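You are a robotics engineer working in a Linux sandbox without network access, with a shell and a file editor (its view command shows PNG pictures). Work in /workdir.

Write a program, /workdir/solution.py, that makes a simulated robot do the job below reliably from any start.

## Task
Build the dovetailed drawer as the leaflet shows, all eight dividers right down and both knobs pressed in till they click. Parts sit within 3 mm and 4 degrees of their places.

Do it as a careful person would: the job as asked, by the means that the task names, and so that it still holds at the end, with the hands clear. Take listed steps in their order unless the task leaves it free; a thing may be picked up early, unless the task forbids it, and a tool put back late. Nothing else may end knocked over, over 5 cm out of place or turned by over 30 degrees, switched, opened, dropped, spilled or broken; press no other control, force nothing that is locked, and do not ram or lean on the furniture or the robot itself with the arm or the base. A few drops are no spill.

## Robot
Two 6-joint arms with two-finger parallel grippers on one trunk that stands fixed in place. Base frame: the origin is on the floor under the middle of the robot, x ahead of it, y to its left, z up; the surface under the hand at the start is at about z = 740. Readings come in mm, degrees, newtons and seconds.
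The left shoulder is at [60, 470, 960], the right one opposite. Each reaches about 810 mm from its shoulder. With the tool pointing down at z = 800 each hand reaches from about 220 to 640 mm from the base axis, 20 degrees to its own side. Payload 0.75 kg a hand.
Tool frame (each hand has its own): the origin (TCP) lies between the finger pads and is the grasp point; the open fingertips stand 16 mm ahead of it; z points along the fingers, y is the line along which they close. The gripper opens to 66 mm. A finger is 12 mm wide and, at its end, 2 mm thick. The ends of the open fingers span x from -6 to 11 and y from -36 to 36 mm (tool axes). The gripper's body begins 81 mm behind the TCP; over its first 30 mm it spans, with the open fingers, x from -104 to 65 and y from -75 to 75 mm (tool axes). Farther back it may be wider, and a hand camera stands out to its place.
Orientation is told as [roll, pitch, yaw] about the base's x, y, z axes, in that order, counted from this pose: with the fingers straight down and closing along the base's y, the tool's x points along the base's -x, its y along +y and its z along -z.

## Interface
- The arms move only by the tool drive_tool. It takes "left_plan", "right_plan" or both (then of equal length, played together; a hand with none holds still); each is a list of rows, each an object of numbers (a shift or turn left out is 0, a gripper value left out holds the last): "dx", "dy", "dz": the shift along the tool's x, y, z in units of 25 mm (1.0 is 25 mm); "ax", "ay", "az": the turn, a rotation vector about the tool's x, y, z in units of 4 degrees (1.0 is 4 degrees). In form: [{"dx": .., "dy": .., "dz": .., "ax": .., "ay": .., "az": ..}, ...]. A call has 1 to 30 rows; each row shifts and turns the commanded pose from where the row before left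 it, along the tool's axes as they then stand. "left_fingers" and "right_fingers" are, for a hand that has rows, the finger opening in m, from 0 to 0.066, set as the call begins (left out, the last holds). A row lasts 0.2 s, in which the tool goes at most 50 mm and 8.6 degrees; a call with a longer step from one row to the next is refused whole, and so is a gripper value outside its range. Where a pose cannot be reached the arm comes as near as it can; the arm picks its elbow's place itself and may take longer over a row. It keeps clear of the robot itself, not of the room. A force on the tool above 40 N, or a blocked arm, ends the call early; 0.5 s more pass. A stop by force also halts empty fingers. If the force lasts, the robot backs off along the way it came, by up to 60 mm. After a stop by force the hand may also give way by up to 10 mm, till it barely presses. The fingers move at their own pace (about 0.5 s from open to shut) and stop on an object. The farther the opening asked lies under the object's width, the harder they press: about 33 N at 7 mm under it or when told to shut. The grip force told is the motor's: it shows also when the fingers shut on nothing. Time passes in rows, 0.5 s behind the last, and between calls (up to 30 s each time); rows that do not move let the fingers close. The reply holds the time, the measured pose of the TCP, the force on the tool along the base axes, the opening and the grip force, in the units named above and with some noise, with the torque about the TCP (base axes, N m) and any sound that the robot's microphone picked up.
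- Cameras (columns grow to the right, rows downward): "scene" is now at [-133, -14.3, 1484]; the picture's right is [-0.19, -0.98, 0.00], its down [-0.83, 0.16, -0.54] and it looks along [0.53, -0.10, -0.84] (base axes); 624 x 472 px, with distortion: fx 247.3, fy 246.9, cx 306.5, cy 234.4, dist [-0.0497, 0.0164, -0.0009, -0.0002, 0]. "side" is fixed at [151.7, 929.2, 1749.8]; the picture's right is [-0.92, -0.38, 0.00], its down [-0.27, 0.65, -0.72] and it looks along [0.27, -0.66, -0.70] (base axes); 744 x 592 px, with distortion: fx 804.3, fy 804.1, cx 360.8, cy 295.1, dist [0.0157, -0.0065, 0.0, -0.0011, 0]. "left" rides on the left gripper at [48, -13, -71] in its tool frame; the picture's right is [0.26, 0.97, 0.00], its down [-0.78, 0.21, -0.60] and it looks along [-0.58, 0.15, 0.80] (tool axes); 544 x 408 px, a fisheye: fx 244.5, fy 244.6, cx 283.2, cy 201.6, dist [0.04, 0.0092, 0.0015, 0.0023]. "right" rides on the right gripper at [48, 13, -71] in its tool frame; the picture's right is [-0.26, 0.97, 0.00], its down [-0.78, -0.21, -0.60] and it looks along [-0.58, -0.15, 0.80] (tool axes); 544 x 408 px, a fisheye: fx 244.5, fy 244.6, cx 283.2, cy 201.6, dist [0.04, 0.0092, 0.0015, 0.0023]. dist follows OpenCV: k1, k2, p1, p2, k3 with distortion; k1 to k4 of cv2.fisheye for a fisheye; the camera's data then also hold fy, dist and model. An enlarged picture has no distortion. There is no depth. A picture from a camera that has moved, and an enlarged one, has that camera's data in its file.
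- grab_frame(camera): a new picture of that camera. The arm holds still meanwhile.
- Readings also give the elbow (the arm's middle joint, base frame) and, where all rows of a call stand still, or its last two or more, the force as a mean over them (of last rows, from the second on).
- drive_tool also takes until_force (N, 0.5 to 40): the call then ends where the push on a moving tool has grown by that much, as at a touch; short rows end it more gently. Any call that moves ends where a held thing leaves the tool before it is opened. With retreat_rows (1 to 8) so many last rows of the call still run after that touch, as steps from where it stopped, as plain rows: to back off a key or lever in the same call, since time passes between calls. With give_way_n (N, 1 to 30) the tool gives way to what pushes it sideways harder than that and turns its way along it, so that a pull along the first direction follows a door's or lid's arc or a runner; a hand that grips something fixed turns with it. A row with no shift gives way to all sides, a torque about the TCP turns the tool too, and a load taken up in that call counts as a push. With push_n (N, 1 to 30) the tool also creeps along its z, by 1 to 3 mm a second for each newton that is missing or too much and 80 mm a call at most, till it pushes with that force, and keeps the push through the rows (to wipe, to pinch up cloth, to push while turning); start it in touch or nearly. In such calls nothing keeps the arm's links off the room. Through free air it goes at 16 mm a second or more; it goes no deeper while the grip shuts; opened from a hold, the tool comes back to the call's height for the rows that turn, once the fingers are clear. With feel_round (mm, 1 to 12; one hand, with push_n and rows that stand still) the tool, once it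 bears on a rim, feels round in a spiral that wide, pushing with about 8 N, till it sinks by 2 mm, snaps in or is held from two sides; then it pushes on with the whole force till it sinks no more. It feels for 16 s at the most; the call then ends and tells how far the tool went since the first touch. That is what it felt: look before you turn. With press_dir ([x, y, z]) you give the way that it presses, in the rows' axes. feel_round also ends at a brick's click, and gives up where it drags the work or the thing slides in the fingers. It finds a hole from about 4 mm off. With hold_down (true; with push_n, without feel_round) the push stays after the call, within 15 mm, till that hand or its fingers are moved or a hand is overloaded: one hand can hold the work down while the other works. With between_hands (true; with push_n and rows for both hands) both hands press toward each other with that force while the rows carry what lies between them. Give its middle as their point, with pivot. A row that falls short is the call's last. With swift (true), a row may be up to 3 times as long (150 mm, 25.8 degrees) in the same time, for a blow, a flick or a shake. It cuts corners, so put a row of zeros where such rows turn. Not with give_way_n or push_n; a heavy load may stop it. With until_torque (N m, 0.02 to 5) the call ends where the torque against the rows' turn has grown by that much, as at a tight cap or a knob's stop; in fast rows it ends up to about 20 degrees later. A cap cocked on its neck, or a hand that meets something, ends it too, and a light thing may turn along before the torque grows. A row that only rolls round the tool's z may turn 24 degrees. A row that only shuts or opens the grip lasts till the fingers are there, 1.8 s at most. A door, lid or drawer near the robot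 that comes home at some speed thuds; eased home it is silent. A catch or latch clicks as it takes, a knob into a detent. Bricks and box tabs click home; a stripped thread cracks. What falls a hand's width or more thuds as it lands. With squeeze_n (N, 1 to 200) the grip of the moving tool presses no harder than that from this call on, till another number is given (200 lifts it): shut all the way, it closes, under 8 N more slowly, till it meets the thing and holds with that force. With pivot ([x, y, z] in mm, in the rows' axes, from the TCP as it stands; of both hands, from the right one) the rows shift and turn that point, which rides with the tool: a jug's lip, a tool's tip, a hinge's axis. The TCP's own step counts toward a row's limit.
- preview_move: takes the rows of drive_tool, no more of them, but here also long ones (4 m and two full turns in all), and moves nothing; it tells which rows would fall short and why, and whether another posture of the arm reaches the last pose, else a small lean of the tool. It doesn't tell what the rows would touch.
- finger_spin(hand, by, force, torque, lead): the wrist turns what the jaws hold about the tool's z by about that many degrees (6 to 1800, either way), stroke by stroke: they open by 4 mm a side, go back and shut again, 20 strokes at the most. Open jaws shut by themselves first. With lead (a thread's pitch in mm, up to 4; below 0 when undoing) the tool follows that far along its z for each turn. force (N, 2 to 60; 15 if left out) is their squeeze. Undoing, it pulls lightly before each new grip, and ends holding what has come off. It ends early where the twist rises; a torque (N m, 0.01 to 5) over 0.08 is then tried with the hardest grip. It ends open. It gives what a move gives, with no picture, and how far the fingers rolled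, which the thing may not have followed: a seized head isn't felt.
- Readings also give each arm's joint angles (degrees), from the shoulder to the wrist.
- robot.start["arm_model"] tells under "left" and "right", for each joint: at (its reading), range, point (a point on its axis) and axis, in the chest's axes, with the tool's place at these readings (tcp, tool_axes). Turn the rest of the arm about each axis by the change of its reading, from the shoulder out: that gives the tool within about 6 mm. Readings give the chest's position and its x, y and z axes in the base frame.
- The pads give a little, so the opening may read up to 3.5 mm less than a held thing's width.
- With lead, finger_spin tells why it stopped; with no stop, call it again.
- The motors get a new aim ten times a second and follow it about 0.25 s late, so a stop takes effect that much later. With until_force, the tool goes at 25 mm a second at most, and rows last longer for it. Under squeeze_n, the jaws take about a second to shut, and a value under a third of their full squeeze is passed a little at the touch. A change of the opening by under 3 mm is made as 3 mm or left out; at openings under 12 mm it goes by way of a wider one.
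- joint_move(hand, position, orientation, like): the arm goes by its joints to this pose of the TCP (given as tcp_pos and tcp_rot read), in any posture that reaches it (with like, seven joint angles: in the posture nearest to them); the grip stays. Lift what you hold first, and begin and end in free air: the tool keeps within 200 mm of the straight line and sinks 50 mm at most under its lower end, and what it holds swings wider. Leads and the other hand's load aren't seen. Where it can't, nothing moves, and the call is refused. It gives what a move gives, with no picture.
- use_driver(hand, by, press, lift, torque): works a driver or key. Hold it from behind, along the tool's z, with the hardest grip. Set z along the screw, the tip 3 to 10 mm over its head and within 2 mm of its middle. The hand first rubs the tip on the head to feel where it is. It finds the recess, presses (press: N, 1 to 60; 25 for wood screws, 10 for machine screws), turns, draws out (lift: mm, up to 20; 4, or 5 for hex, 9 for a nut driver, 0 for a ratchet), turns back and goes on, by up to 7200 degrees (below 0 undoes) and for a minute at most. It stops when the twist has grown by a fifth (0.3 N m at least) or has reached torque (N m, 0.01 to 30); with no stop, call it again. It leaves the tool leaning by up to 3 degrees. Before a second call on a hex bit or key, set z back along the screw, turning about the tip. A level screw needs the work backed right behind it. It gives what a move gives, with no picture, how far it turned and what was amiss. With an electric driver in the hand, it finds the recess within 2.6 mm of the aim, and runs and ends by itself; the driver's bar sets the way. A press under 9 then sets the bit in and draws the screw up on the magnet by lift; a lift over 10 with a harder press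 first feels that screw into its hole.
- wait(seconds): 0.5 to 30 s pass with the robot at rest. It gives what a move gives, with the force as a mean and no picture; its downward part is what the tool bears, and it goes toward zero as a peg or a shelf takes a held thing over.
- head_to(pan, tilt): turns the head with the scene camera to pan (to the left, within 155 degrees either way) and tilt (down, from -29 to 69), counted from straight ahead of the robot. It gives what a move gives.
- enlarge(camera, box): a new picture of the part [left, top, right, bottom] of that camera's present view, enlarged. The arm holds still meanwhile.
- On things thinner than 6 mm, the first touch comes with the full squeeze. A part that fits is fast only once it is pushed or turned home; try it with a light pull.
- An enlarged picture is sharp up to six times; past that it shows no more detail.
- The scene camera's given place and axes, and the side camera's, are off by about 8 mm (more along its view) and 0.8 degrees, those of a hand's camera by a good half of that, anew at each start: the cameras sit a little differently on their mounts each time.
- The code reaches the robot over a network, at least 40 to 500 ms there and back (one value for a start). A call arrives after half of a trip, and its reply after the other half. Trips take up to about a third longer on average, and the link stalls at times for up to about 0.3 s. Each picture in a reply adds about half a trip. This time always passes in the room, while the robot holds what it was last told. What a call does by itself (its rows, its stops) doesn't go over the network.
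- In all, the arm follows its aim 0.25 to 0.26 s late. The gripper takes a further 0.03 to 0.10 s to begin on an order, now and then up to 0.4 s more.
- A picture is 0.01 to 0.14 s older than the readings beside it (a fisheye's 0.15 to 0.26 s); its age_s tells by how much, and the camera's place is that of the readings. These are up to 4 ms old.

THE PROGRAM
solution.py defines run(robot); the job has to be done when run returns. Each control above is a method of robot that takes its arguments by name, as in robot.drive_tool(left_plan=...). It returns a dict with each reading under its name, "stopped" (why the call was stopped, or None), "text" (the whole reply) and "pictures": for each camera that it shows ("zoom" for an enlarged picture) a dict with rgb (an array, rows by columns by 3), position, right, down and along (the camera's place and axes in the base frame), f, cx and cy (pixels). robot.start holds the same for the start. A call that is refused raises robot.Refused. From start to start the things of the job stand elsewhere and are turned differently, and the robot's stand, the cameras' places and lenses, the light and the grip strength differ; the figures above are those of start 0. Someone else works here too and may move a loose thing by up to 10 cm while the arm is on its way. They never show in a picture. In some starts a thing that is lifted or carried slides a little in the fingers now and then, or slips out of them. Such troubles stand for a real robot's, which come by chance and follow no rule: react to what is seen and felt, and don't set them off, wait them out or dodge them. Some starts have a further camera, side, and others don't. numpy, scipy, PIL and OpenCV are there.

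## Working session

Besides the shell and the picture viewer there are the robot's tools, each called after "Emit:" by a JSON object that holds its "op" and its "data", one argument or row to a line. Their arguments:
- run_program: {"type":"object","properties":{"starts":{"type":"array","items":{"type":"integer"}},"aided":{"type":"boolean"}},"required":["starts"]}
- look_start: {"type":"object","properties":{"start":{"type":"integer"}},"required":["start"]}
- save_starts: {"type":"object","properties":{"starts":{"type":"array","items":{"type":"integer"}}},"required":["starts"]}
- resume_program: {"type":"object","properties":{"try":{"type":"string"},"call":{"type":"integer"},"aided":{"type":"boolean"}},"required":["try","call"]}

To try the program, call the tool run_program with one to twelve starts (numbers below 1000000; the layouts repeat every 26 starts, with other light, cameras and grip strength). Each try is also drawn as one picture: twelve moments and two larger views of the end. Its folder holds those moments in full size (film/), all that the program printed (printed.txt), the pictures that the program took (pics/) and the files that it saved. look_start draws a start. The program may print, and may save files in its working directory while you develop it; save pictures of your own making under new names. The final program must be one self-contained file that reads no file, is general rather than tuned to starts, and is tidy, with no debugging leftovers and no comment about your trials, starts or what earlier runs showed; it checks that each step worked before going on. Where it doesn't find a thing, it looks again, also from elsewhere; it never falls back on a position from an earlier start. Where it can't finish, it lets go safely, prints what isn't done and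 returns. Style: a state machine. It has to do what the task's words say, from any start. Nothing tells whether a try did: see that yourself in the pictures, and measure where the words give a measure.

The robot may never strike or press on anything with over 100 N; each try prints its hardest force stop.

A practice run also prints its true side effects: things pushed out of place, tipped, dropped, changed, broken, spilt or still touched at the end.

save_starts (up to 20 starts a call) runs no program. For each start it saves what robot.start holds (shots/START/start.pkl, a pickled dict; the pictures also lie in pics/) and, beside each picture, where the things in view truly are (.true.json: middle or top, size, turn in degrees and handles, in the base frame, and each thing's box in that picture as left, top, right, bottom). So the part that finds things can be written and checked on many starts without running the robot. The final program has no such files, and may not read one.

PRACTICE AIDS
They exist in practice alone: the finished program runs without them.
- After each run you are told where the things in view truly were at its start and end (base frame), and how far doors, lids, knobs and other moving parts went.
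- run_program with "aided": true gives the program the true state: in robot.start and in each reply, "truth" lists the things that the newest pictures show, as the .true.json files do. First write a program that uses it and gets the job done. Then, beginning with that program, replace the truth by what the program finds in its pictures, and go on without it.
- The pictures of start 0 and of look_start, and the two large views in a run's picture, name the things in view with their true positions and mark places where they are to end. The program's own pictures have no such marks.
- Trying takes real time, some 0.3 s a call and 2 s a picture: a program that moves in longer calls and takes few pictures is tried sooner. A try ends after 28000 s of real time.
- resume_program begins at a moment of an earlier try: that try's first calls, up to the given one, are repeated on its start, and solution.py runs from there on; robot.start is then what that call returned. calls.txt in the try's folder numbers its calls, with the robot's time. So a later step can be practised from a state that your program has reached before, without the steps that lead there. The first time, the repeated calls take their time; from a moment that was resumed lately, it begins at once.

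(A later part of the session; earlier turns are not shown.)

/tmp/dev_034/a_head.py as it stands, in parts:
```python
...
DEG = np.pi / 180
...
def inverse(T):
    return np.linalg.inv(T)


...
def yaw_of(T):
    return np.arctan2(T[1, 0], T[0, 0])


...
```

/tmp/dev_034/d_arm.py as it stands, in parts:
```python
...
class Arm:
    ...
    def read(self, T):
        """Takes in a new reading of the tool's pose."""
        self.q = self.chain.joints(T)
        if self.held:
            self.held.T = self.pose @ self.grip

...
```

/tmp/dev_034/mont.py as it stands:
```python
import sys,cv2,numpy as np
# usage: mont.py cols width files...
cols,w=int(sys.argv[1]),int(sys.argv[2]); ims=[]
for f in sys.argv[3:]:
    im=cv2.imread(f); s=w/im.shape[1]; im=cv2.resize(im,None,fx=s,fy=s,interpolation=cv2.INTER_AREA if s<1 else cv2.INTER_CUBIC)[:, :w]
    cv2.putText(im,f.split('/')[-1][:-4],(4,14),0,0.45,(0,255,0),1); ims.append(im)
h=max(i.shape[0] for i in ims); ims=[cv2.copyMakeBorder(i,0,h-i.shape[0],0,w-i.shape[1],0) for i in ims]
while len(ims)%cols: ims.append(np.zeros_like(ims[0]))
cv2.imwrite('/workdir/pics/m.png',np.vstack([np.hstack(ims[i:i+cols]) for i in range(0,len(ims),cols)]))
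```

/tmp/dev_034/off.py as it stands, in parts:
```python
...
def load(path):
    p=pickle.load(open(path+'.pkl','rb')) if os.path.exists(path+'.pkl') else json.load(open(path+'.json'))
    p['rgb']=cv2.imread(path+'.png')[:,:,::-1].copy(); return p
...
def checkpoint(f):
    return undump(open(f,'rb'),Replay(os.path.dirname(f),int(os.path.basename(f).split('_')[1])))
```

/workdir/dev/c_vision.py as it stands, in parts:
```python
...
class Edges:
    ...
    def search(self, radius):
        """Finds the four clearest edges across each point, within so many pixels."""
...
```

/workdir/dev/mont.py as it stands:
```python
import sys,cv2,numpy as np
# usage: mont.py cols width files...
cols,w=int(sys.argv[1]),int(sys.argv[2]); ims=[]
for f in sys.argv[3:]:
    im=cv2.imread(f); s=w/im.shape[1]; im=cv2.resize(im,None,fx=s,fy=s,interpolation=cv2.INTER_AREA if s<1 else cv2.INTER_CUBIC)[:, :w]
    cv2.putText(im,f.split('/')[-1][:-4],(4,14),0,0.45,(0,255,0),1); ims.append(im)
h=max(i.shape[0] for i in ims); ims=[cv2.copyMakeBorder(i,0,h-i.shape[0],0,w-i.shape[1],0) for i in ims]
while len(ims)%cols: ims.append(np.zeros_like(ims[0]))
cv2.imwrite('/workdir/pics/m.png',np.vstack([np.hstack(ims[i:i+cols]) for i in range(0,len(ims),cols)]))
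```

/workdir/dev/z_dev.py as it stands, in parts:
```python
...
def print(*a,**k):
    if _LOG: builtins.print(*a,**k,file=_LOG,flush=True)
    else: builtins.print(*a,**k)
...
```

View /workdir/pics/m.png

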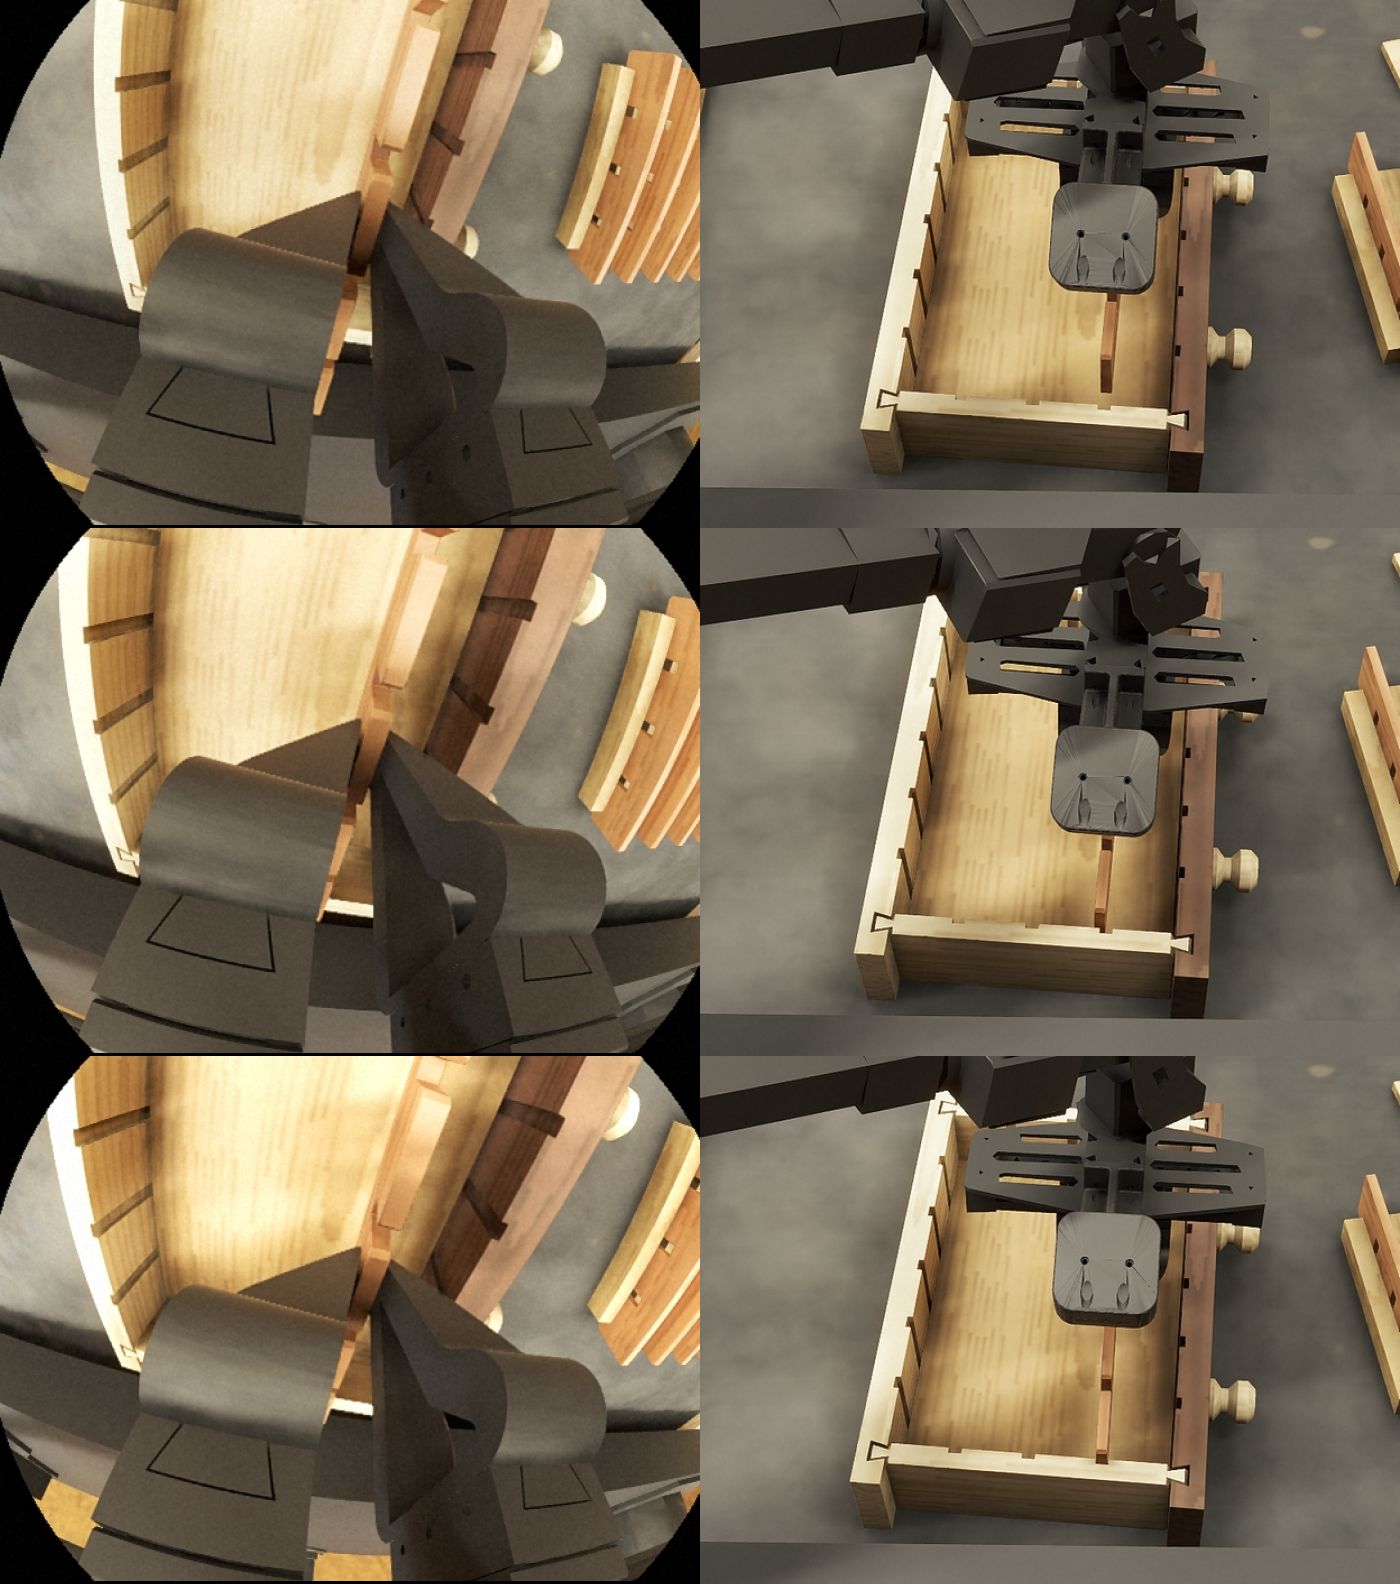

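```bash
cd /workdir; python dev/mont.py 1 1400 runs/037_start25/L_0290.jpg runs/037_start25/L_0338.jpg; grep -n "grasp\|^\[.*start_divider\|^long\|^short" runs/037_start25/log.txt | tail -12; for s in 10 13 16 17 23 26 15; do echo == $s; grep -A1 "\] reach \(long\|short\)" runs/037_start$s/log.txt | grep -v "^--" | paste - - | awk '{print $3,$4,$5,$9,$10,$11,$12,$13,$14,$15,$16,$17}' | tr '\n' ';' ; echo; done
```

```text
142:  grasp right tilt 0 at 20 open 40/40 cost 0.4
180:  grasp right tilt 10 at -18 open 46/42 cost 0.6
220:  grasp right tilt 10 at -18 open 46/46 cost 0.6
259:  grasp left tilt 5 at -20 open 24/24 cost 0.5
272:[289] start_divider long divider 1 t=586 real=607
285:long divider 1: one end stands on the rim
291:[308] start_divider long divider 1 t=618 real=646
304:long divider 1: one end stands on the rim
310:[327] start_divider long divider 1 t=649 real=685
330:long divider 1: it sticks on the way down
338:[358] start_divider long divider 1 t=718 real=771
353:long divider 1: one end stands on the rim
== 10
long divider 1 left tilt -30 at 20 open 20/20 cost 4.2;long divider 2 left tilt 15 at -20 open 24/28 cost 1.5;long divider 3 left tilt 5 at -20 open 28/24 cost 0.5;short divider 1 right tilt 15 at -16 open 24/20 cost 1.2;short divider 2 right tilt 5 at -20 open 24/28 cost 0.6;short divider 3 right tilt -5 at 16 open 24/24 cost 0.3;short divider 4 right tilt 5 at -16 open 24/24 cost 0.3;short divider 5 right tilt 5 at -16 open 28/20 cost 0.4;
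== 13
long divider 1 left tilt -15 at 20 open 24/24 cost 1.2;long divider 2 left tilt -5 at 20 open 24/28 cost 0.5;long divider 3 left tilt 0 at -20 open 28/28 cost 0.4;short divider 1 right tilt -10 at 16 open 24/20 cost 1.7;
== 16
long divider 1 left tilt -25 at 20 open 20/20 cost 2.7;
== 17
long divider 1 left tilt -15 at 20 open 24/24 cost 1.0;long divider 2 left tilt -5 at 20 open 24/28 cost 0.5;long divider 3 left tilt 0 at 20 open 28/28 cost 0.4;short divider 1 right tilt 15 at -16 open 24/20 cost 0.9;short divider 2 right tilt 5 at -16 open 24/20 cost 0.8;short divider 3 right tilt 5 at -16 open 24/28 cost 0.3;short divider 4 right tilt 0 at 20 open 28/24 cost 0.6;short divider 4 right tilt 0 at -20 open 28/24 cost 0.6;short divider 5 right tilt 5 at -20 open 28/24 cost 0.5;
== 23
long divider 1 left tilt 20 at -20 open 20/24 cost 2.4;long divider 2 left tilt 10 at -20 open 24/28 cost 0.7;long divider 3 left tilt 0 at 20 open 28/28 cost 0.4;short divider 1 right tilt 15 at -16 open 24/20 cost 1.6;short divider 2 right tilt -5 at 16 open 24/24 cost 0.9;short divider 3 right tilt 5 at -20 open 24/28 cost 0.5;short divider 4 right tilt 5 at -20 open 24/24 cost 0.5;short divider 5 right tilt 5 at -20 open 28/24 cost 0.5;
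== 26
long divider 1 left tilt -15 at 20 open 24/24 cost 1.2;long divider 2 left tilt -5 at 20 open 24/28 cost 0.5;long divider 3 left tilt 0 at 20 open 28/28 cost 0.4;short divider 1 right tilt -15 at 16 open 24/20 cost 1.7;short divider 2 right tilt -15 at 16 open 24/20 cost 0.8;short divider 3 right tilt -5 at 20 open 28/28 cost 0.5;short divider 4 right tilt -5 at 16 open 24/20 cost 0.4;short divider 4 right tilt -5 at 16 open 24/20 cost 0.4;short divider 5 right tilt -5 at -20 open 28/28 cost 0.5;
== 15
long divider 1 left tilt -15 at 20 open 24/24 cost 1.8;long divider 2 left tilt -5 at 20 open 24/28 cost 0.5;long divider 3 left tilt 0 at 20 open 28/28 cost 0.4;long divider 3 left tilt 0 at 20 open 28/28 cost 0.4;long divider 3 left tilt 0 at 20 open 28/28 cost 0.4;long divider 3 left tilt 0 at 20 open 28/28 cost 0.4;
```

View /workdir/pics/m.png

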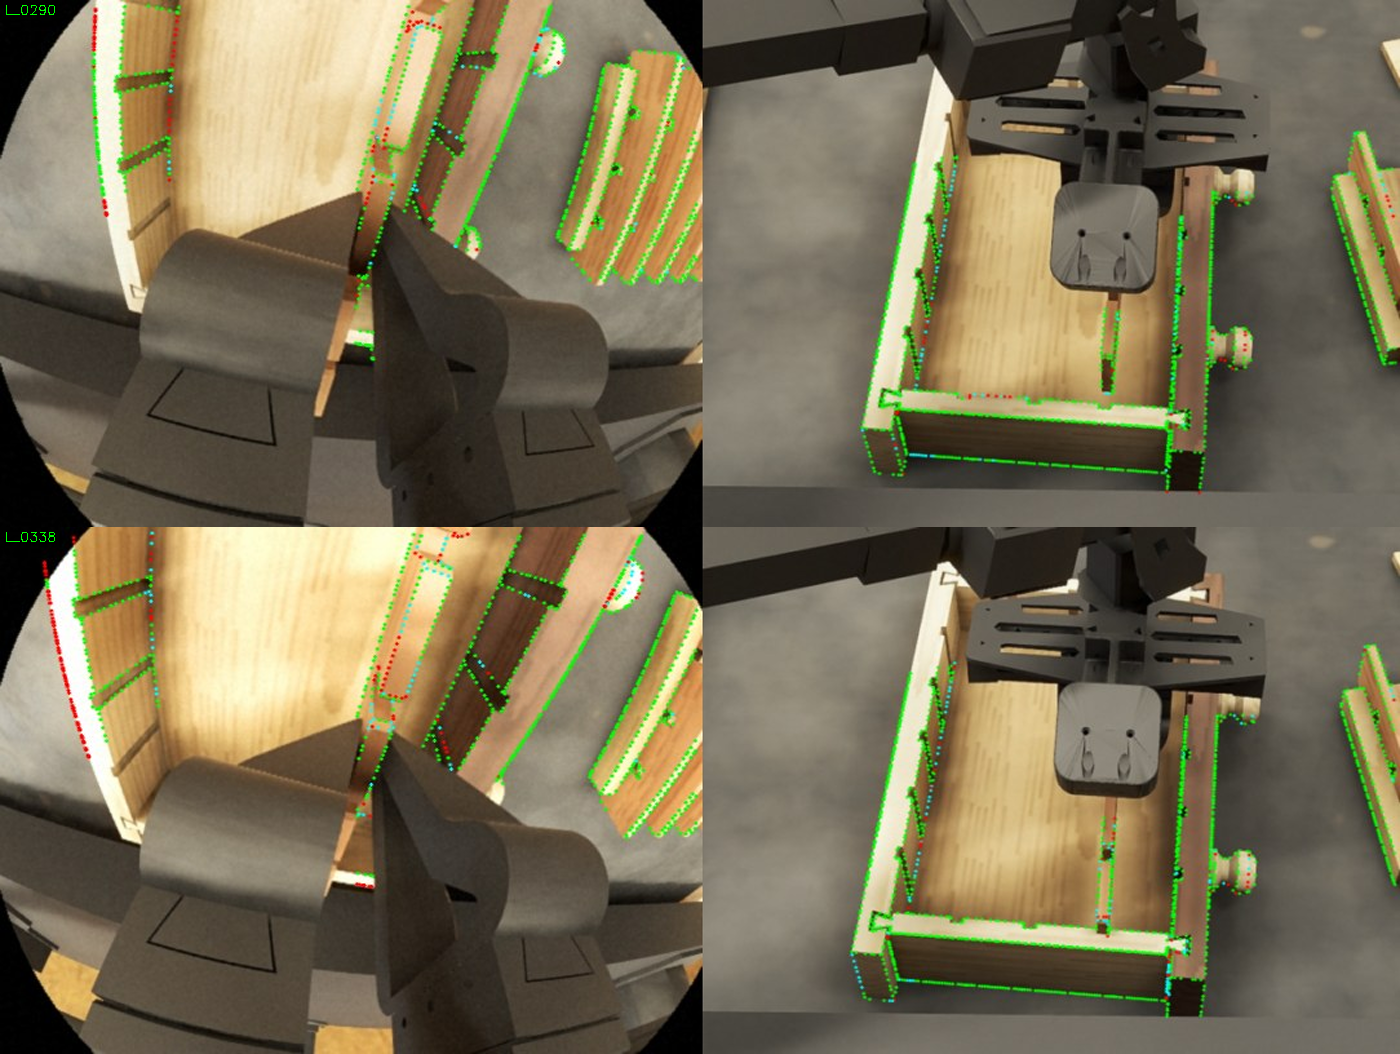

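```bash
cd /workdir; python - <<'E'
import json,glob
f=glob.glob('shots/25/pics/*scene*.true.json')[0]
d=json.load(open(f)); print(d.keys()); 
for t in d['things'][:3]: print(t)
E
python - <<'E'
exec(open('/workdir/dev/off.py').read())
for s,n in ((25,289),):
    st=checkpoint(glob.glob(f'/workdir/runs/037_start{s}/ck_{n:04d}*')[0]); b=st.__self__
    for body in b.bench.built: print(body.kind, body.T[:3,3], yaw_of(body.T)/DEG, (inverse(b.bench.bottom.T)@body.T)[:3,3])
E
grep "^checked" runs/037_start25/log.txt
```

```text
dict_keys(['time_s', 'things'])
{'name': 'oak drawer bottom', 'centre': [464.0, 20.0, 745.0], 'size': [240.0, 150.0, 11.0], 'yaw': -18.0, 'tilt': 0, 'foot_top_z': [740.0, 751.0], 'box': [272, 186, 347, 260]}
{'name': 'dovetailed side', 'centre': [520.0, 255.0, 768.0], 'size': [12.0, 168.0, 56.0], 'yaw': -90.0, 'tilt': 0, 'foot_top_z': [740.0, 796.0], 'box': [227, 174, 243, 227]}
{'name': 'dovetailed side', 'centre': [573.0, -154.0, 768.0], 'size': [12.0, 168.0, 56.0], 'yaw': 93.0, 'tilt': 0, 'foot_top_z': [740.0, 796.0], 'box': [363, 166, 375, 218]}
bottom [ 363.90   32.93  740.00] -4.502073243215633 [ 0.00  0.00  0.00]
side [ 484.57   24.07  740.00] 85.49792675678435 [ 120.99    0.65    0.00]
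side [ 243.31   42.84  740.00] -94.50207324321563 [-121.00    0.42    0.00]
back [ 370.46  116.29  740.00] 175.49957122523446 [-0.00 83.62  0.00]
face [357.26 -51.43 740.00] -4.4274240624117125 [  0.00 -84.62   0.00]
knob [415.39 -64.96 769.00] 85.57257593758831 [ 59.02 -93.54  29.00]
knob [297.75 -55.85 769.00] 85.57257593758831 [-58.98 -93.70  29.00]
checked the far side [ 0.6 -8.2  0.0  0.0  0.0 -0.1] [ 0.0  0.0]  -> push_wall
checked the far side [ 0.1  0.4  0.0  0.0  0.0  0.0] [ 0.0  0.0]  -> None
checked the near side [ 1.1 -6.0  0.0  0.0  0.0  0.0] [ 0.0  0.0]  -> push_wall
checked the near side [-0.1  0.2 -0.0  0.0  0.0  0.0] [-0.0 -0.0]  -> None
checked the back [-0.4 -0.8  0.2 -0.1  0.0  0.0] [ 0.2  0.2]  -> None
checked the face [ 0.3  0.4 -0.5  0.4  0.3  0.2] [ 0.2 -1.3] slack -0.1 -> None
checked knob 1 [-2.0 -0.2  0.1  0.1 -0.4 -0.3] [ 0.0  0.2]  -> pinch_knob
checked knob 1 [-0.2 -0.1 -0.2  0.0 -0.1  0.1] [-0.2 -0.2]  -> None
checked knob 2 [-1.8 -0.2 -0.3 -0.3 -0.0 -0.5] [-0.3 -0.3]  -> pinch_knob
checked knob 2 [-0.1 -0.2  0.0 -0.0 -0.1 -0.0] [-0.0  0.0]  -> None
```

```bash
cd /workdir; ls runs/037_start25/film runs/037_start13/film; python - <<'E'
import cv2
print(cv2.imread('/workdir/runs/037_start25/film.png').shape)
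E
```

```text
runs/037_start13/film:
00_0s.png
01_46s.png
02_78s.png
03_123s.png
04_176s.png
05_257s.png
06_330s.png
07_454s.png
08_633s.png
09_828s.png
10_922s.png
11_1058s.png

runs/037_start25/film:
00_0s.png
01_32s.png
02_69s.png
03_95s.png
04_125s.png
05_162s.png
06_231s.png
07_300s.png
08_377s.png
09_468s.png
10_649s.png
11_748s.png
(1000, 1280, 3)
```

View /workdir/runs/037_start25/film.png

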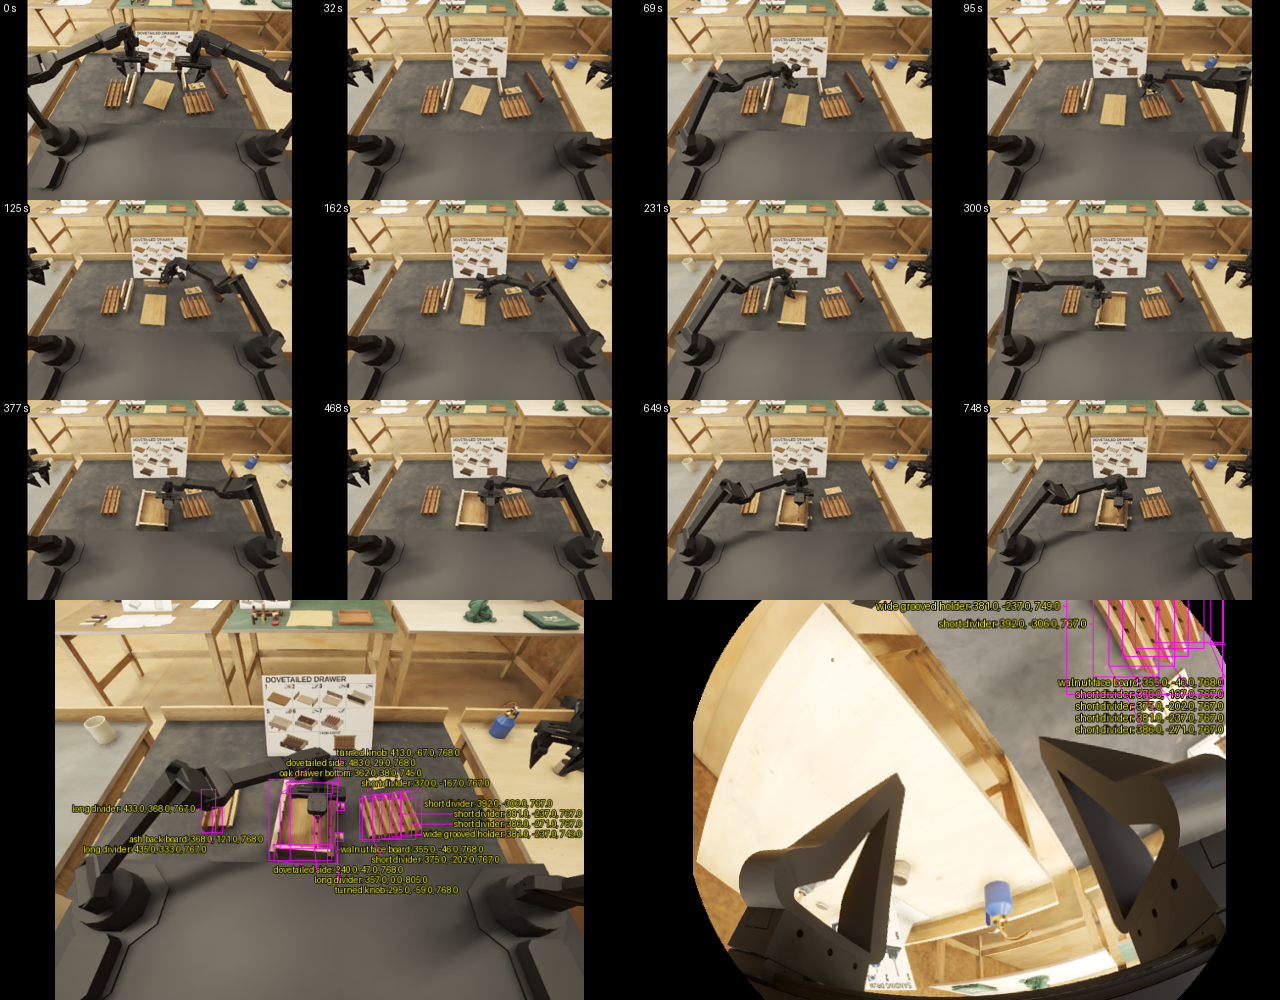

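```bash
cd /workdir; cat > /tmp/dv.py <<'E'
import re,glob,numpy as np,sys
np.set_printoptions(precision=1,suppress=True,linewidth=200,floatmode='fixed',sign=' ')
def vec(l,key):
    m=re.search(key+r' \[([^\]]*)\]',l); return np.array(m.group(1).split(),float) if m else None
for run in sys.argv[1:]:
  for d in sorted(glob.glob(f'runs/{run}_start*')):
    L=open(d+'/log.txt').read().split('\n'); tot={'long':[0,0],'short':[0,0]}
    for i,l in enumerate(L):
        if '] start_divider' in l:
            j=i+1
            while not L[j].startswith(('[','END')): j+=1
            seg=L[i+1:j]; ok='lower_divider' in L[j]
            if ok:
                k=j+1
                while not L[k].startswith(('[','END')): k+=1
                res='ok' if 'release' in L[k] else 'STICK'
            else: res='RIM'
            mv=[vec(x,'off') for x in seg if x.startswith('  move')][-7:]
            lk=[x for x in seg if x.startswith('  look') and 'FAILED' not in x]
            kind=l.split()[2]; lead=np.sign(mv[0][4])
            tot[kind][0]+=res=='ok'; tot[kind][1]+=1
            if res!='ok' or '-v' in run: print(d[5:],l.split()[0],kind,l.split()[4],res,'lead',int(lead),'x',np.array([m[0]*lead for m in mv]),'z',np.array([m[2]-45 for m in mv]).round().astype(int),'slip %.1f'%(vec(lk[-1],'grip')[4]),'end pitch*lead %.1f'%(vec(lk[-1],'off')[4]*lead))
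    print(d[5:],tot)
E
python /tmp/dv.py 034 035 037
```

```text
034_start10 {'long': [0, 0], 'short': [0, 0]}
034_start11 {'long': [0, 0], 'short': [0, 0]}
034_start3 {'long': [3, 3], 'short': [5, 5]}
034_start5 [324] long 1 RIM lead 1 x [-0.9  0.6  3.3  3.3  2.7  2.7  3.1] z [  5   3   4  -1  -6  -8 -11] slip 6.2 end pitch*lead -4.1
034_start5 {'long': [3, 4], 'short': [5, 5]}
034_start6 {'long': [0, 0], 'short': [0, 0]}
034_start7 [273] long 1 RIM lead 1 x [-0.1 -0.1  1.3  3.4  2.4  2.9  2.3] z [  4   0   0  -3  -8 -10 -13] slip 8.2 end pitch*lead -5.7
034_start7 [293] long 1 RIM lead 1 x [-1.2 -1.5 -1.3 -0.9 -0.8 -0.3 -0.3] z [ 2 -1 -1 -6 -7 -7 -8] slip -0.7 end pitch*lead 3.2
034_start7 [422] short 1 RIM lead 1 x [-6.2 -5.6 -5.4 -2.7 -2.2  0.3  0.2] z [ 0 -5 -5 -5 -5 -7 -7] slip 0.7 end pitch*lead 3.8
034_start7 {'long': [3, 5], 'short': [5, 6]}
034_start8 {'long': [3, 3], 'short': [5, 5]}
034_start9 [342] long 2 STICK lead 1 x [ 1.8  0.8  1.4  2.0  1.9  2.3  2.0] z [ 4  0  0 -3 -3 -3 -6] slip 2.7 end pitch*lead -0.5
034_start9 [444] short 1 RIM lead -1 x [ 0.4  0.6  1.8  1.5  2.8  1.3  1.6] z [  4   0  -1  -6  -8 -11 -20] slip -12.9 end pitch*lead -9.2
034_start9 [465] short 1 RIM lead -1 x [-27.1 -27.8 -26.8 -27.3 -24.0 -25.4 -22.4] z [ 4 -1 -3 -3 -3 -3 -3] slip -0.2 end pitch*lead 4.1
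034_start9 [492] short 1 RIM lead 1 x [  9.2  10.3   8.6   9.3   7.2   7.8   4.4] z [ 0 -1 -2 -2 -2 -2 -2] slip -0.1 end pitch*lead 3.8
034_start9 {'long': [3, 4], 'short': [5, 8]}
035_start12 {'long': [0, 0], 'short': [0, 0]}
035_start13 {'long': [0, 0], 'short': [0, 0]}
035_start14 {'long': [3, 3], 'short': [5, 5]}
035_start15 {'long': [0, 0], 'short': [0, 0]}
035_start16 {'long': [0, 0], 'short': [0, 0]}
035_start17 {'long': [3, 3], 'short': [1, 1]}
035_start18 {'long': [3, 3], 'short': [5, 5]}
035_start19 {'long': [0, 0], 'short': [0, 0]}
035_start20 [513] short 4 RIM lead 1 x [-0.9  2.2  3.7  5.6  4.1  3.5  4.2] z [ 4  3  4  2 -4 -7 -8] slip 5.1 end pitch*lead -1.9
035_start20 [574] short 5 RIM lead 1 x [ 1.0  1.5  4.0  6.8  4.5  4.6  3.7] z [ 6  3  4  2 -4 -6 -8] slip 5.6 end pitch*lead -2.6
035_start20 {'long': [3, 3], 'short': [5, 7]}
035_start22 [445] long 3 RIM lead 1 x [ 0.1  0.3  0.7  0.3  0.5  0.9  1.0] z [ 6  2  1 -2 -2 -3 -3] slip -0.2 end pitch*lead 2.4
035_start22 [537] short 2 STICK lead -1 x [-0.4  0.7  3.6  3.5  1.9 -0.7  1.0] z [  5   4   4   3  -3 -10 -11] slip -4.9 end pitch*lead -1.2
035_start22 [672] short 5 RIM lead -1 x [-2.2 -4.1 -1.3 -0.7  1.1  0.8  2.0] z [  1  -2  -4  -6  -9  -9 -10] slip 3.2 end pitch*lead 6.6
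035_start22 {'long': [3, 4], 'short': [5, 7]}
037_start10 [306] long 1 RIM lead -1 x [-1.1 -1.6  0.1  2.2  2.5  1.9  2.4] z [  3   1  -1  -3  -7  -9 -13] slip -7.7 end pitch*lead -5.5
037_start10 [402] long 3 STICK lead 1 x [-1.0 -1.3  1.1  1.3  1.5  1.2  1.2] z [ 4  2  0 -2 -2 -4 -6] slip 3.1 end pitch*lead -0.9
037_start10 {'long': [3, 5], 'short': [5, 5]}
037_start13 [338] long 2 RIM lead -1 x [-3.6 -4.6 -1.5 -1.6 -1.4 -1.9 -1.7] z [  0  -4  -3  -5  -9 -12 -14] slip -4.8 end pitch*lead 7.9
037_start13 [358] long 2 STICK lead -1 x [ 0.5 -0.0  2.6  1.8  3.1  4.3  3.9] z [ 6  3  3 -3 -5 -6 -9] slip 3.6 end pitch*lead -1.5
037_start13 [422] long 3 STICK lead 1 x [-1.3  0.1  3.0  5.8  3.5  3.4  2.2] z [  5   3   4   2  -4  -6 -10] slip -3.7 end pitch*lead -1.2
037_start13 [489] short 1 RIM lead -1 x [-0.4 -2.4  2.4  3.1  1.7  1.0  1.9] z [  0  -1   0  -1  -7 -10 -13] slip -10.6 end pitch*lead -7.1
037_start13 [507] short 1 RIM lead -1 x [-45.9 -45.9 -45.9 -44.6 -40.3 -42.0 -36.1] z [ 1 -3  1  4 10 -4 13] slip -2.6 end pitch*lead 7.4
037_start13 [526] short 1 RIM lead -1 x [-30.2 -29.2 -27.8 -27.9 -25.1 -25.0 -23.6] z [-2 -1  1 -2  3  3  4] slip 1.6 end pitch*lead 3.3
037_start13 [551] short 1 RIM lead -1 x [-24.4 -26.3 -26.2 -24.2 -24.4 -24.4 -23.7] z [ 7  6  3  5  3  4  3] slip -0.0 end pitch*lead 2.4
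037_start13 {'long': [3, 6], 'short': [0, 4]}
037_start15 {'long': [2, 2], 'short': [0, 0]}
037_start16 [298] long 1 STICK lead -1 x [ 0.5  0.1  2.0  3.5  2.5  2.7  2.5] z [  5   3   4  -1  -6  -7 -11] slip 1.5 end pitch*lead 0.8
037_start16 [326] long 1 STICK lead -1 x [-0.8 -0.7  1.4 -0.8  0.3 -0.4  0.6] z [  2   2   2  -5  -8 -11 -13] slip 5.8 end pitch*lead -3.5
037_start16 {'long': [0, 2], 'short': [0, 0]}
037_start17 [865] short 5 RIM lead 1 x [-0.1 -0.8  1.2  2.4  1.5 -0.2  0.0] z [  4   1   1  -2  -5 -10 -13] slip -10.0 end pitch*lead -6.1
037_start17 {'long': [3, 3], 'short': [5, 6]}
037_start19 {'long': [0, 0], 'short': [0, 0]}
037_start23 [362] long 1 RIM lead 1 x [ 0.5 -0.2  2.5  2.2  2.4  2.4  2.8] z [  4   0   0  -7  -8 -12 -13] slip 5.1 end pitch*lead -2.6
037_start23 [381] long 1 RIM lead 1 x [-1.2 -1.4 -0.5 -0.9 -0.9  0.0  0.4] z [  3   0   1  -1  -2  -8 -12] slip -2.9 end pitch*lead 5.1
037_start23 [440] long 2 RIM lead 1 x [ 0.8 -1.0  2.2  1.6  2.1  1.8  1.6] z [  4  -1  -1  -3  -6 -10 -13] slip 7.3 end pitch*lead -4.8
037_start23 [458] long 2 RIM lead 1 x [-0.1 -0.6  1.3  1.9  1.9  1.5  1.5] z [  5   1   0  -3  -6 -10 -14] slip 7.2 end pitch*lead -4.7
037_start23 {'long': [3, 7], 'short': [5, 5]}
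037_start24 {'long': [0, 0], 'short': [0, 0]}
037_start25 [289] long 1 RIM lead 1 x [ 0.6 -0.5  2.7  3.9  2.6  2.0  3.2] z [  5   2   1  -1  -6 -10 -12] slip 8.4 end pitch*lead -6.1
037_start25 [308] long 1 RIM lead 1 x [-0.2  1.3  2.5  2.5  1.1  1.6  1.2] z [  4   1   1  -5  -8 -10 -12] slip 9.0 end pitch*lead -6.6
037_start25 [327] long 1 STICK lead -1 x [ 1.4  1.1  2.0  1.4  2.0  1.8  2.1] z [  4  -3  -5  -7  -8  -9 -12] slip 0.2 end pitch*lead 2.7
037_start25 [358] long 1 RIM lead -1 x [ 0.5 -0.2  1.4  1.4  1.6  1.3  1.7] z [  6   0  -6  -6  -8  -9 -11] slip 1.8 end pitch*lead 4.3
037_start25 {'long': [0, 4], 'short': [0, 0]}
037_start26 {'long': [3, 3], 'short': [5, 5]}
```

```bash
cd /workdir; cat > /tmp/mv.py <<'E'
import sys,numpy as np
np.set_printoptions(precision=2,suppress=True,linewidth=220,floatmode='fixed',sign=' ')
d,a,b=sys.argv[1],int(sys.argv[2]),int(sys.argv[3]); prev=None
for l in open(f'runs/{d}/moves.txt'):
    n,h,le,held,(q0,t,q,aim,hd)=eval(l); q0,t,q,aim,hd=map(np.array,(q0,t,q,aim,hd))
    if a<=n<=b and prev is not None: print(n,'dt',(t-prev[0])[:5],'dq',(q-q0)[:5],'daim',(aim-prev[1])[:3],'q-aim',(q-aim)[:3],'miss',(q-t)[:5],hd[:5].astype(int))
    prev=t,aim
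E
python /tmp/mv.py 037_start25 290 301; echo; python /tmp/mv.py 035_start20 516 526; echo;  python /tmp/mv.py 037_start13 425 434
```

```text
290 dt [ 0.37  1.63 -1.23 -1.74 -0.08] dq [ 0.20  1.60 -1.20 -1.83 -0.12] daim [ 0.61  1.71 -1.31] q-aim [-0.21 -0.03  1.34] miss [-0.12 -0.39  0.47  0.11 -0.35] [ 1  1 -1 -1 -1]
293 dt [ 0.09  0.52  0.28  0.13 -0.84] dq [ 0.14  0.65  0.34  0.09 -0.62] daim [ 0.12  0.63  0.99] q-aim [-0.18 -0.10  0.92] miss [-0.05 -0.35  0.77  0.16 -0.24] [ 1  1  1  1 -1]
294 dt [ 0.00  0.00  0.00  0.00  0.00] dq [ 0.19  0.40 -0.76 -0.26  0.37] daim [ 0.03  0.21 -0.47] q-aim [-0.02  0.08  0.62] miss [ 0.14  0.05  0.00 -0.11  0.13] [ 1  1  1  1 -1]
295 dt [ 0.00  0.22  0.18  0.66  0.60] dq [-0.01  0.22  0.04  0.80  0.58] daim [ 0.00  0.22  0.18] q-aim [-0.03  0.08  0.48] miss [ 0.12  0.05 -0.14  0.04  0.10] [ 1  1  1  1  1]
296 dt [ 0.00  0.22  0.18 -0.65 -1.42] dq [ 0.05  0.50 -0.30 -1.05 -0.87] daim [ 0.00  0.22  0.18] q-aim [ 0.01  0.36 -0.00] miss [ 0.17  0.33 -0.62 -0.36  0.66] [ 1  1  1 -1 -1]
297 dt [ 0.12  0.40 -0.15  0.67  0.78] dq [ 0.06  0.32 -0.45  0.72  0.28] daim [ 0.12  0.40 -1.02] q-aim [-0.05  0.28  0.57] miss [ 0.10  0.25 -0.92 -0.32  0.16] [ 1  1 -1  1  1]
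298 dt [ 0.04  0.28  0.06 -0.68 -1.39] dq [ 0.05  0.21  0.16 -0.14 -0.98] daim [ 0.04  0.28  0.93] q-aim [-0.05  0.21 -0.21] miss [ 0.11  0.18 -0.83  0.23  0.58] [ 1  1  1 -1 -1]
299 dt [ 0.00  0.24  0.15  0.70  0.67] dq [-0.04  0.08  0.73  0.58  0.22] daim [ 0.00  0.24  0.15] q-aim [-0.09  0.05  0.37] miss [ 0.06  0.02 -0.26  0.11  0.13] [ 1  1  1  1  1]
300 dt [ 0.00  0.24  0.15 -0.70 -1.46] dq [ 0.08  0.53 -0.16 -0.96 -1.06] daim [ 0.00  0.24  0.15] q-aim [-0.02  0.35  0.06] miss [ 0.14  0.31 -0.56 -0.15  0.53] [ 1  1  1 -1 -1]
301 dt [ 0.00  0.25  0.14  0.72  0.70] dq [-0.08  0.28 -0.06  0.99  0.49] daim [ 0.00  0.25  0.14] q-aim [-0.10  0.38 -0.14] miss [ 0.06  0.34 -0.76  0.12  0.31] [ 1  1  1  1  1]

517 dt [ 0.01  0.65  0.13  0.12 -0.81] dq [ 0.02  0.52  0.74  0.37 -1.01] daim [-0.01  0.64  1.05] q-aim [-0.01  0.17  0.23] miss [ 0.06 -0.10  0.32  0.41 -0.16] [ 1  1  1  1 -1]
518 dt [ 0.00  0.00  0.00  0.00  0.00] dq [-0.15 -0.04  0.06 -0.33 -0.12] daim [-0.04  0.06 -0.19] q-aim [-0.12  0.07  0.48] miss [-0.09 -0.14  0.38  0.08 -0.28] [ 1  1  1  1 -1]
519 dt [ 0.00  0.00  0.00  0.00  0.00] dq [ 0.04  0.06 -0.11  0.07  0.47] daim [ 0.05  0.08 -0.23] q-aim [-0.14  0.05  0.59] miss [-0.05 -0.08  0.26  0.14  0.20] [ 1  1  1  1 -1]
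520 dt [ 0.00  0.00  0.00  0.00  0.00] dq [ 0.11  0.22 -0.11 -0.22 -0.01] daim [ 0.03  0.05 -0.16] q-aim [-0.06  0.22  0.64] miss [ 0.06  0.14  0.16 -0.08  0.18] [ 1  1  1  1 -1]
521 dt [ 0.00  0.00  0.00  0.00  0.00] dq [-0.09  0.01 -0.38  0.21 -0.24] daim [-0.04 -0.08 -0.10] q-aim [-0.11  0.31  0.36] miss [-0.03  0.15 -0.22  0.12 -0.06] [ 1  1  1  1 -1]
522 dt [ 0.00  0.26  0.16  1.02  0.30] dq [ 0.03  0.36  0.01  0.58  0.63] daim [-0.00  0.25  0.17] q-aim [-0.08  0.42  0.20] miss [-0.00  0.26 -0.37 -0.31  0.27] [ 1  1  1  1  1]
523 dt [-0.00  0.27  0.16 -1.03 -1.15] dq [ 0.10  0.16  0.03 -0.58 -1.33] daim [ 0.00  0.27  0.16] q-aim [ 0.02  0.32  0.07] miss [ 0.10  0.15 -0.50  0.13  0.10] [ 1  1  1 -1 -1]
524 dt [ 0.10  0.46 -0.20  1.05  0.48] dq [ 0.03  0.26 -0.59  0.44  0.63] daim [ 0.09  0.46 -1.06] q-aim [-0.05  0.12  0.54] miss [ 0.03 -0.04 -0.90 -0.47  0.25] [ 1  1 -1  1  1]
525 dt [ 0.03  0.33  0.03 -1.06 -1.11] dq [ 0.09  0.36 -0.15 -0.67 -0.91] daim [ 0.03  0.34  0.03] q-aim [ 0.01  0.14  0.36] miss [ 0.10 -0.02 -1.08 -0.08  0.46] [ 1  1 -1 -1 -1]
526 dt [ 0.00  0.27  0.14  1.09  0.35] dq [-0.05  0.13  0.84  1.10 -0.26] daim [-0.00  0.25  1.02] q-aim [-0.04  0.02  0.19] miss [ 0.04 -0.16 -0.38 -0.06 -0.15] [ 1  1  1  1  1]

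426 dt [ 0.05  0.52  0.29  0.05 -1.10] dq [-0.01  0.79  0.83  0.14 -1.14] daim [ 0.04  0.53  1.19] q-aim [-0.11  0.52  0.44] miss [-0.00  0.17  0.57  0.08 -0.29] [ 1  1  1  1 -1]
427 dt [ 0.00  0.00  0.00  0.00  0.00] dq [-0.02 -0.12 -0.53  0.15  0.50] daim [-0.00 -0.08 -0.36] q-aim [-0.13  0.49  0.27] miss [-0.02  0.05  0.04  0.23  0.22] [ 1  1  1  1 -1]
428 dt [ 0.00  0.00  0.00  0.00  0.00] dq [ 0.02 -0.18  0.24 -0.30 -0.20] daim [ 0.01 -0.03 -0.02] q-aim [-0.12  0.33  0.53] miss [-0.00 -0.13  0.28 -0.07  0.02] [ 1  1  1  1 -1]
429 dt [-0.00  0.23  0.18  0.83  0.46] dq [ 0.04  0.38 -0.17  0.71  0.69] daim [-0.00  0.23  0.18] q-aim [-0.08  0.48  0.19] miss [ 0.04  0.01 -0.07 -0.20  0.25] [ 1  1  1  1  1]
430 dt [-0.01  0.25  0.15 -0.86 -1.28] dq [-0.02  0.27 -0.08 -0.64 -1.30] daim [-0.01  0.24  0.16] q-aim [-0.09  0.51 -0.05] miss [ 0.03  0.03 -0.30  0.01  0.23] [ 1  1  1 -1 -1]
431 dt [ 0.11  0.43 -0.18  0.87  0.65] dq [ 0.10  0.34 -0.70  0.62  0.63] daim [ 0.11  0.43 -1.05] q-aim [-0.09  0.41  0.29] miss [ 0.02 -0.05 -0.82 -0.23  0.21] [ 1  1 -1  1  1]
432 dt [ 0.03  0.31  0.02 -0.89 -1.24] dq [-0.00  0.27 -0.09 -0.50 -1.59] daim [ 0.03  0.31  0.03] q-aim [-0.13  0.37  0.17] miss [-0.01 -0.10 -0.93  0.15 -0.14] [ 1  1 -1 -1 -1]
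433 dt [-0.00  0.25  0.16  0.89  0.51] dq [ 0.04  0.34  0.39  0.72  0.89] daim [ 0.00  0.24  1.02] q-aim [-0.09  0.48 -0.47] miss [ 0.03 -0.01 -0.70 -0.01  0.23] [ 1  1  1  1  1]
434 dt [-0.01  0.26  0.12 -0.92 -1.31] dq [-0.01  0.28  0.06 -0.71 -0.96] daim [-0.01  0.26  0.13] q-aim [-0.09  0.50 -0.54] miss [ 0.03  0.01 -0.77  0.20  0.58] [ 1  1  1 -1 -1]
```

```bash
cd /workdir; ls runs | head -45 | tr '\n' ' '; for r in 025 026 027 028; do f=$(ls -d runs/${r}_* | head -1); echo "== $f"; awk '/def start_divider/,/def lower_divider|def start_knob/' $f/solution.py | head -32; done 2>/dev/null | cut -c1-170 | head -90
```

```text
003_start0 004_start0 005_start0 006_start0 007_start0 008_start0 009_start0 010_start4 011_start0 012_start27 012_start29 012_start30 012_start32 012_start34 012_start45 012_start47 012_start50 012_start51 013_start27 014_start27 015_start21 015_start5 016_start0 017_start0 018_start0 019_start0 020_start0 021_start0 022_start0 023_start0 023_start5 024_start0 025_start0 026_start0 027_start0 028_start0 029_start0 030_start0 030_start1 030_start2 030_start3 031_start0 031_start2 031_start3 031_start4 == runs/025_start0
== runs/026_start0
== runs/027_start0
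== runs/028_start0
```

```bash
cd /workdir; for r in 026 027 028; do f=runs/${r}_start0; echo "== $f"; grep -n "def .*divider\|def insert\|def lean" $f/solution.py; done; awk '/def .*divider/{c++} c>=1{print; n++} n>42{exit}' runs/027_start0/solution.py | cut -c1-170
```

```text
== runs/026_start0
214:def divider_solid(half, notches, notched_on_top):
== runs/027_start0
214:def divider_solid(half, notches, notched_on_top):
== runs/028_start0
214:def divider_solid(half, notches, notched_on_top):
def divider_solid(half, notches, notched_on_top):
    t, c = (-3, 3), 1.45
    pieces = [box((-half, half), t, (c, 18.5)) + box((c - half, half - c), t, [0])]
    pieces += [box((a, b), t, (18.5, DIVIDER - c)) + box((a + c, b - c), t, [DIVIDER])
               for a, b in spans(-half, half, notches, 6.9)]
    return Solid(pieces if notched_on_top else [[(x, y, DIVIDER - z) for x, y, z in p] for p in pieces])


def slots(count):
    return (np.arange(count) - (count - 1) / 2) * SLOT_PITCH


def holder_solid(half, count):
    edge = slots(count)[-1] + 16
    ribs = [box((-half, half), y, (0, 18)) for y in spans(-edge, edge, slots(count), 7)]
    return Solid([box((-half, half), (-edge, edge), (0, SLOT_FLOOR))] + ribs)


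def knob_solid():
    """Along x, the peg ahead; the origin is where the peg leaves the flange."""
    profile = [[(PEG, 3.4), (PEG - 1.6, 5), (0, 5)], [(0, 12), (-3, 12), (-7, 7)], [(-7, 7), (-11, 7)],
               [(-11, 7), (-16, 12), (-22, 12), (-26, 8)]]
    angles = np.arange(24) * np.pi / 12
    return Solid([[(x, r * np.cos(a), r * np.sin(a)) for x, r in part for a in angles] for part in profile])


def tray_solid():
    rails = [box((-24, 24), (y - 2, y + 2), (8, 13)) for y in (-43, -17, 17, 43)]
    return Solid([box((-28, 28), (-60, 60), (0, 8))] + rails, top=8)


def finger_corners(side):
    """In the tool's axes, with the pad at y = 0: the blade, and the knuckle behind it."""
    blade = box((-2.4, 7.5), (0, 1.7 * side), [TIP]) + box((-24.3, 19.6), (6 * side, 28.5 * side), [-45])
    return blade, box((-25, 28), (6 * side, 35 * side), (-81, -40))


def finger_solid(side):
    """The blade alone, with the edges of its front part."""
    solid = Solid(finger_corners(side)[:1])
    solid.rank[solid.point[:, 2] < -35] = np.inf
    return solid
```

```bash
cd /workdir; for r in 027 028; do echo == $r; grep -n -i "divider" runs/${r}_start0/solution.py | sed -n 8,30p | cut -c1-120; done; grep -n "def fit_\|def slot\|def seat_\|def put_" runs/027_start0/solution.py
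```

```text
== 027
1383:            + [Job(f"long divider {k + 1}", "long", flat(0, y, FLOOR)) for k, y in enumerate(LONG_AT)]
1384:            + [Job(f"short divider {k + 1}", "short", flat(x, 0, FLOOR, quarter)) for k, x in enumerate(SHORT_AT[::
1496:        """The way across the seat in which the part is to come: boards from outside, dividers from the arm's side.
1551:        """The divider leans, so that one lower edge dips into both grooves and is drawn to their far walls."""
== 028
1383:            + [Job(f"long divider {k + 1}", "long", flat(0, y, FLOOR)) for k, y in enumerate(LONG_AT)]
1384:            + [Job(f"short divider {k + 1}", "short", flat(x, 0, FLOOR, quarter)) for k, x in enumerate(SHORT_AT[::
1496:        """The way across the seat in which the part is to come: boards from outside, dividers from the arm's side.
1551:        """The divider leans, so that one lower edge dips into both grooves and is drawn to their far walls."""
222:def slots(count):
1019:def fit_either_way(views, members, others, distance=0.0):
```

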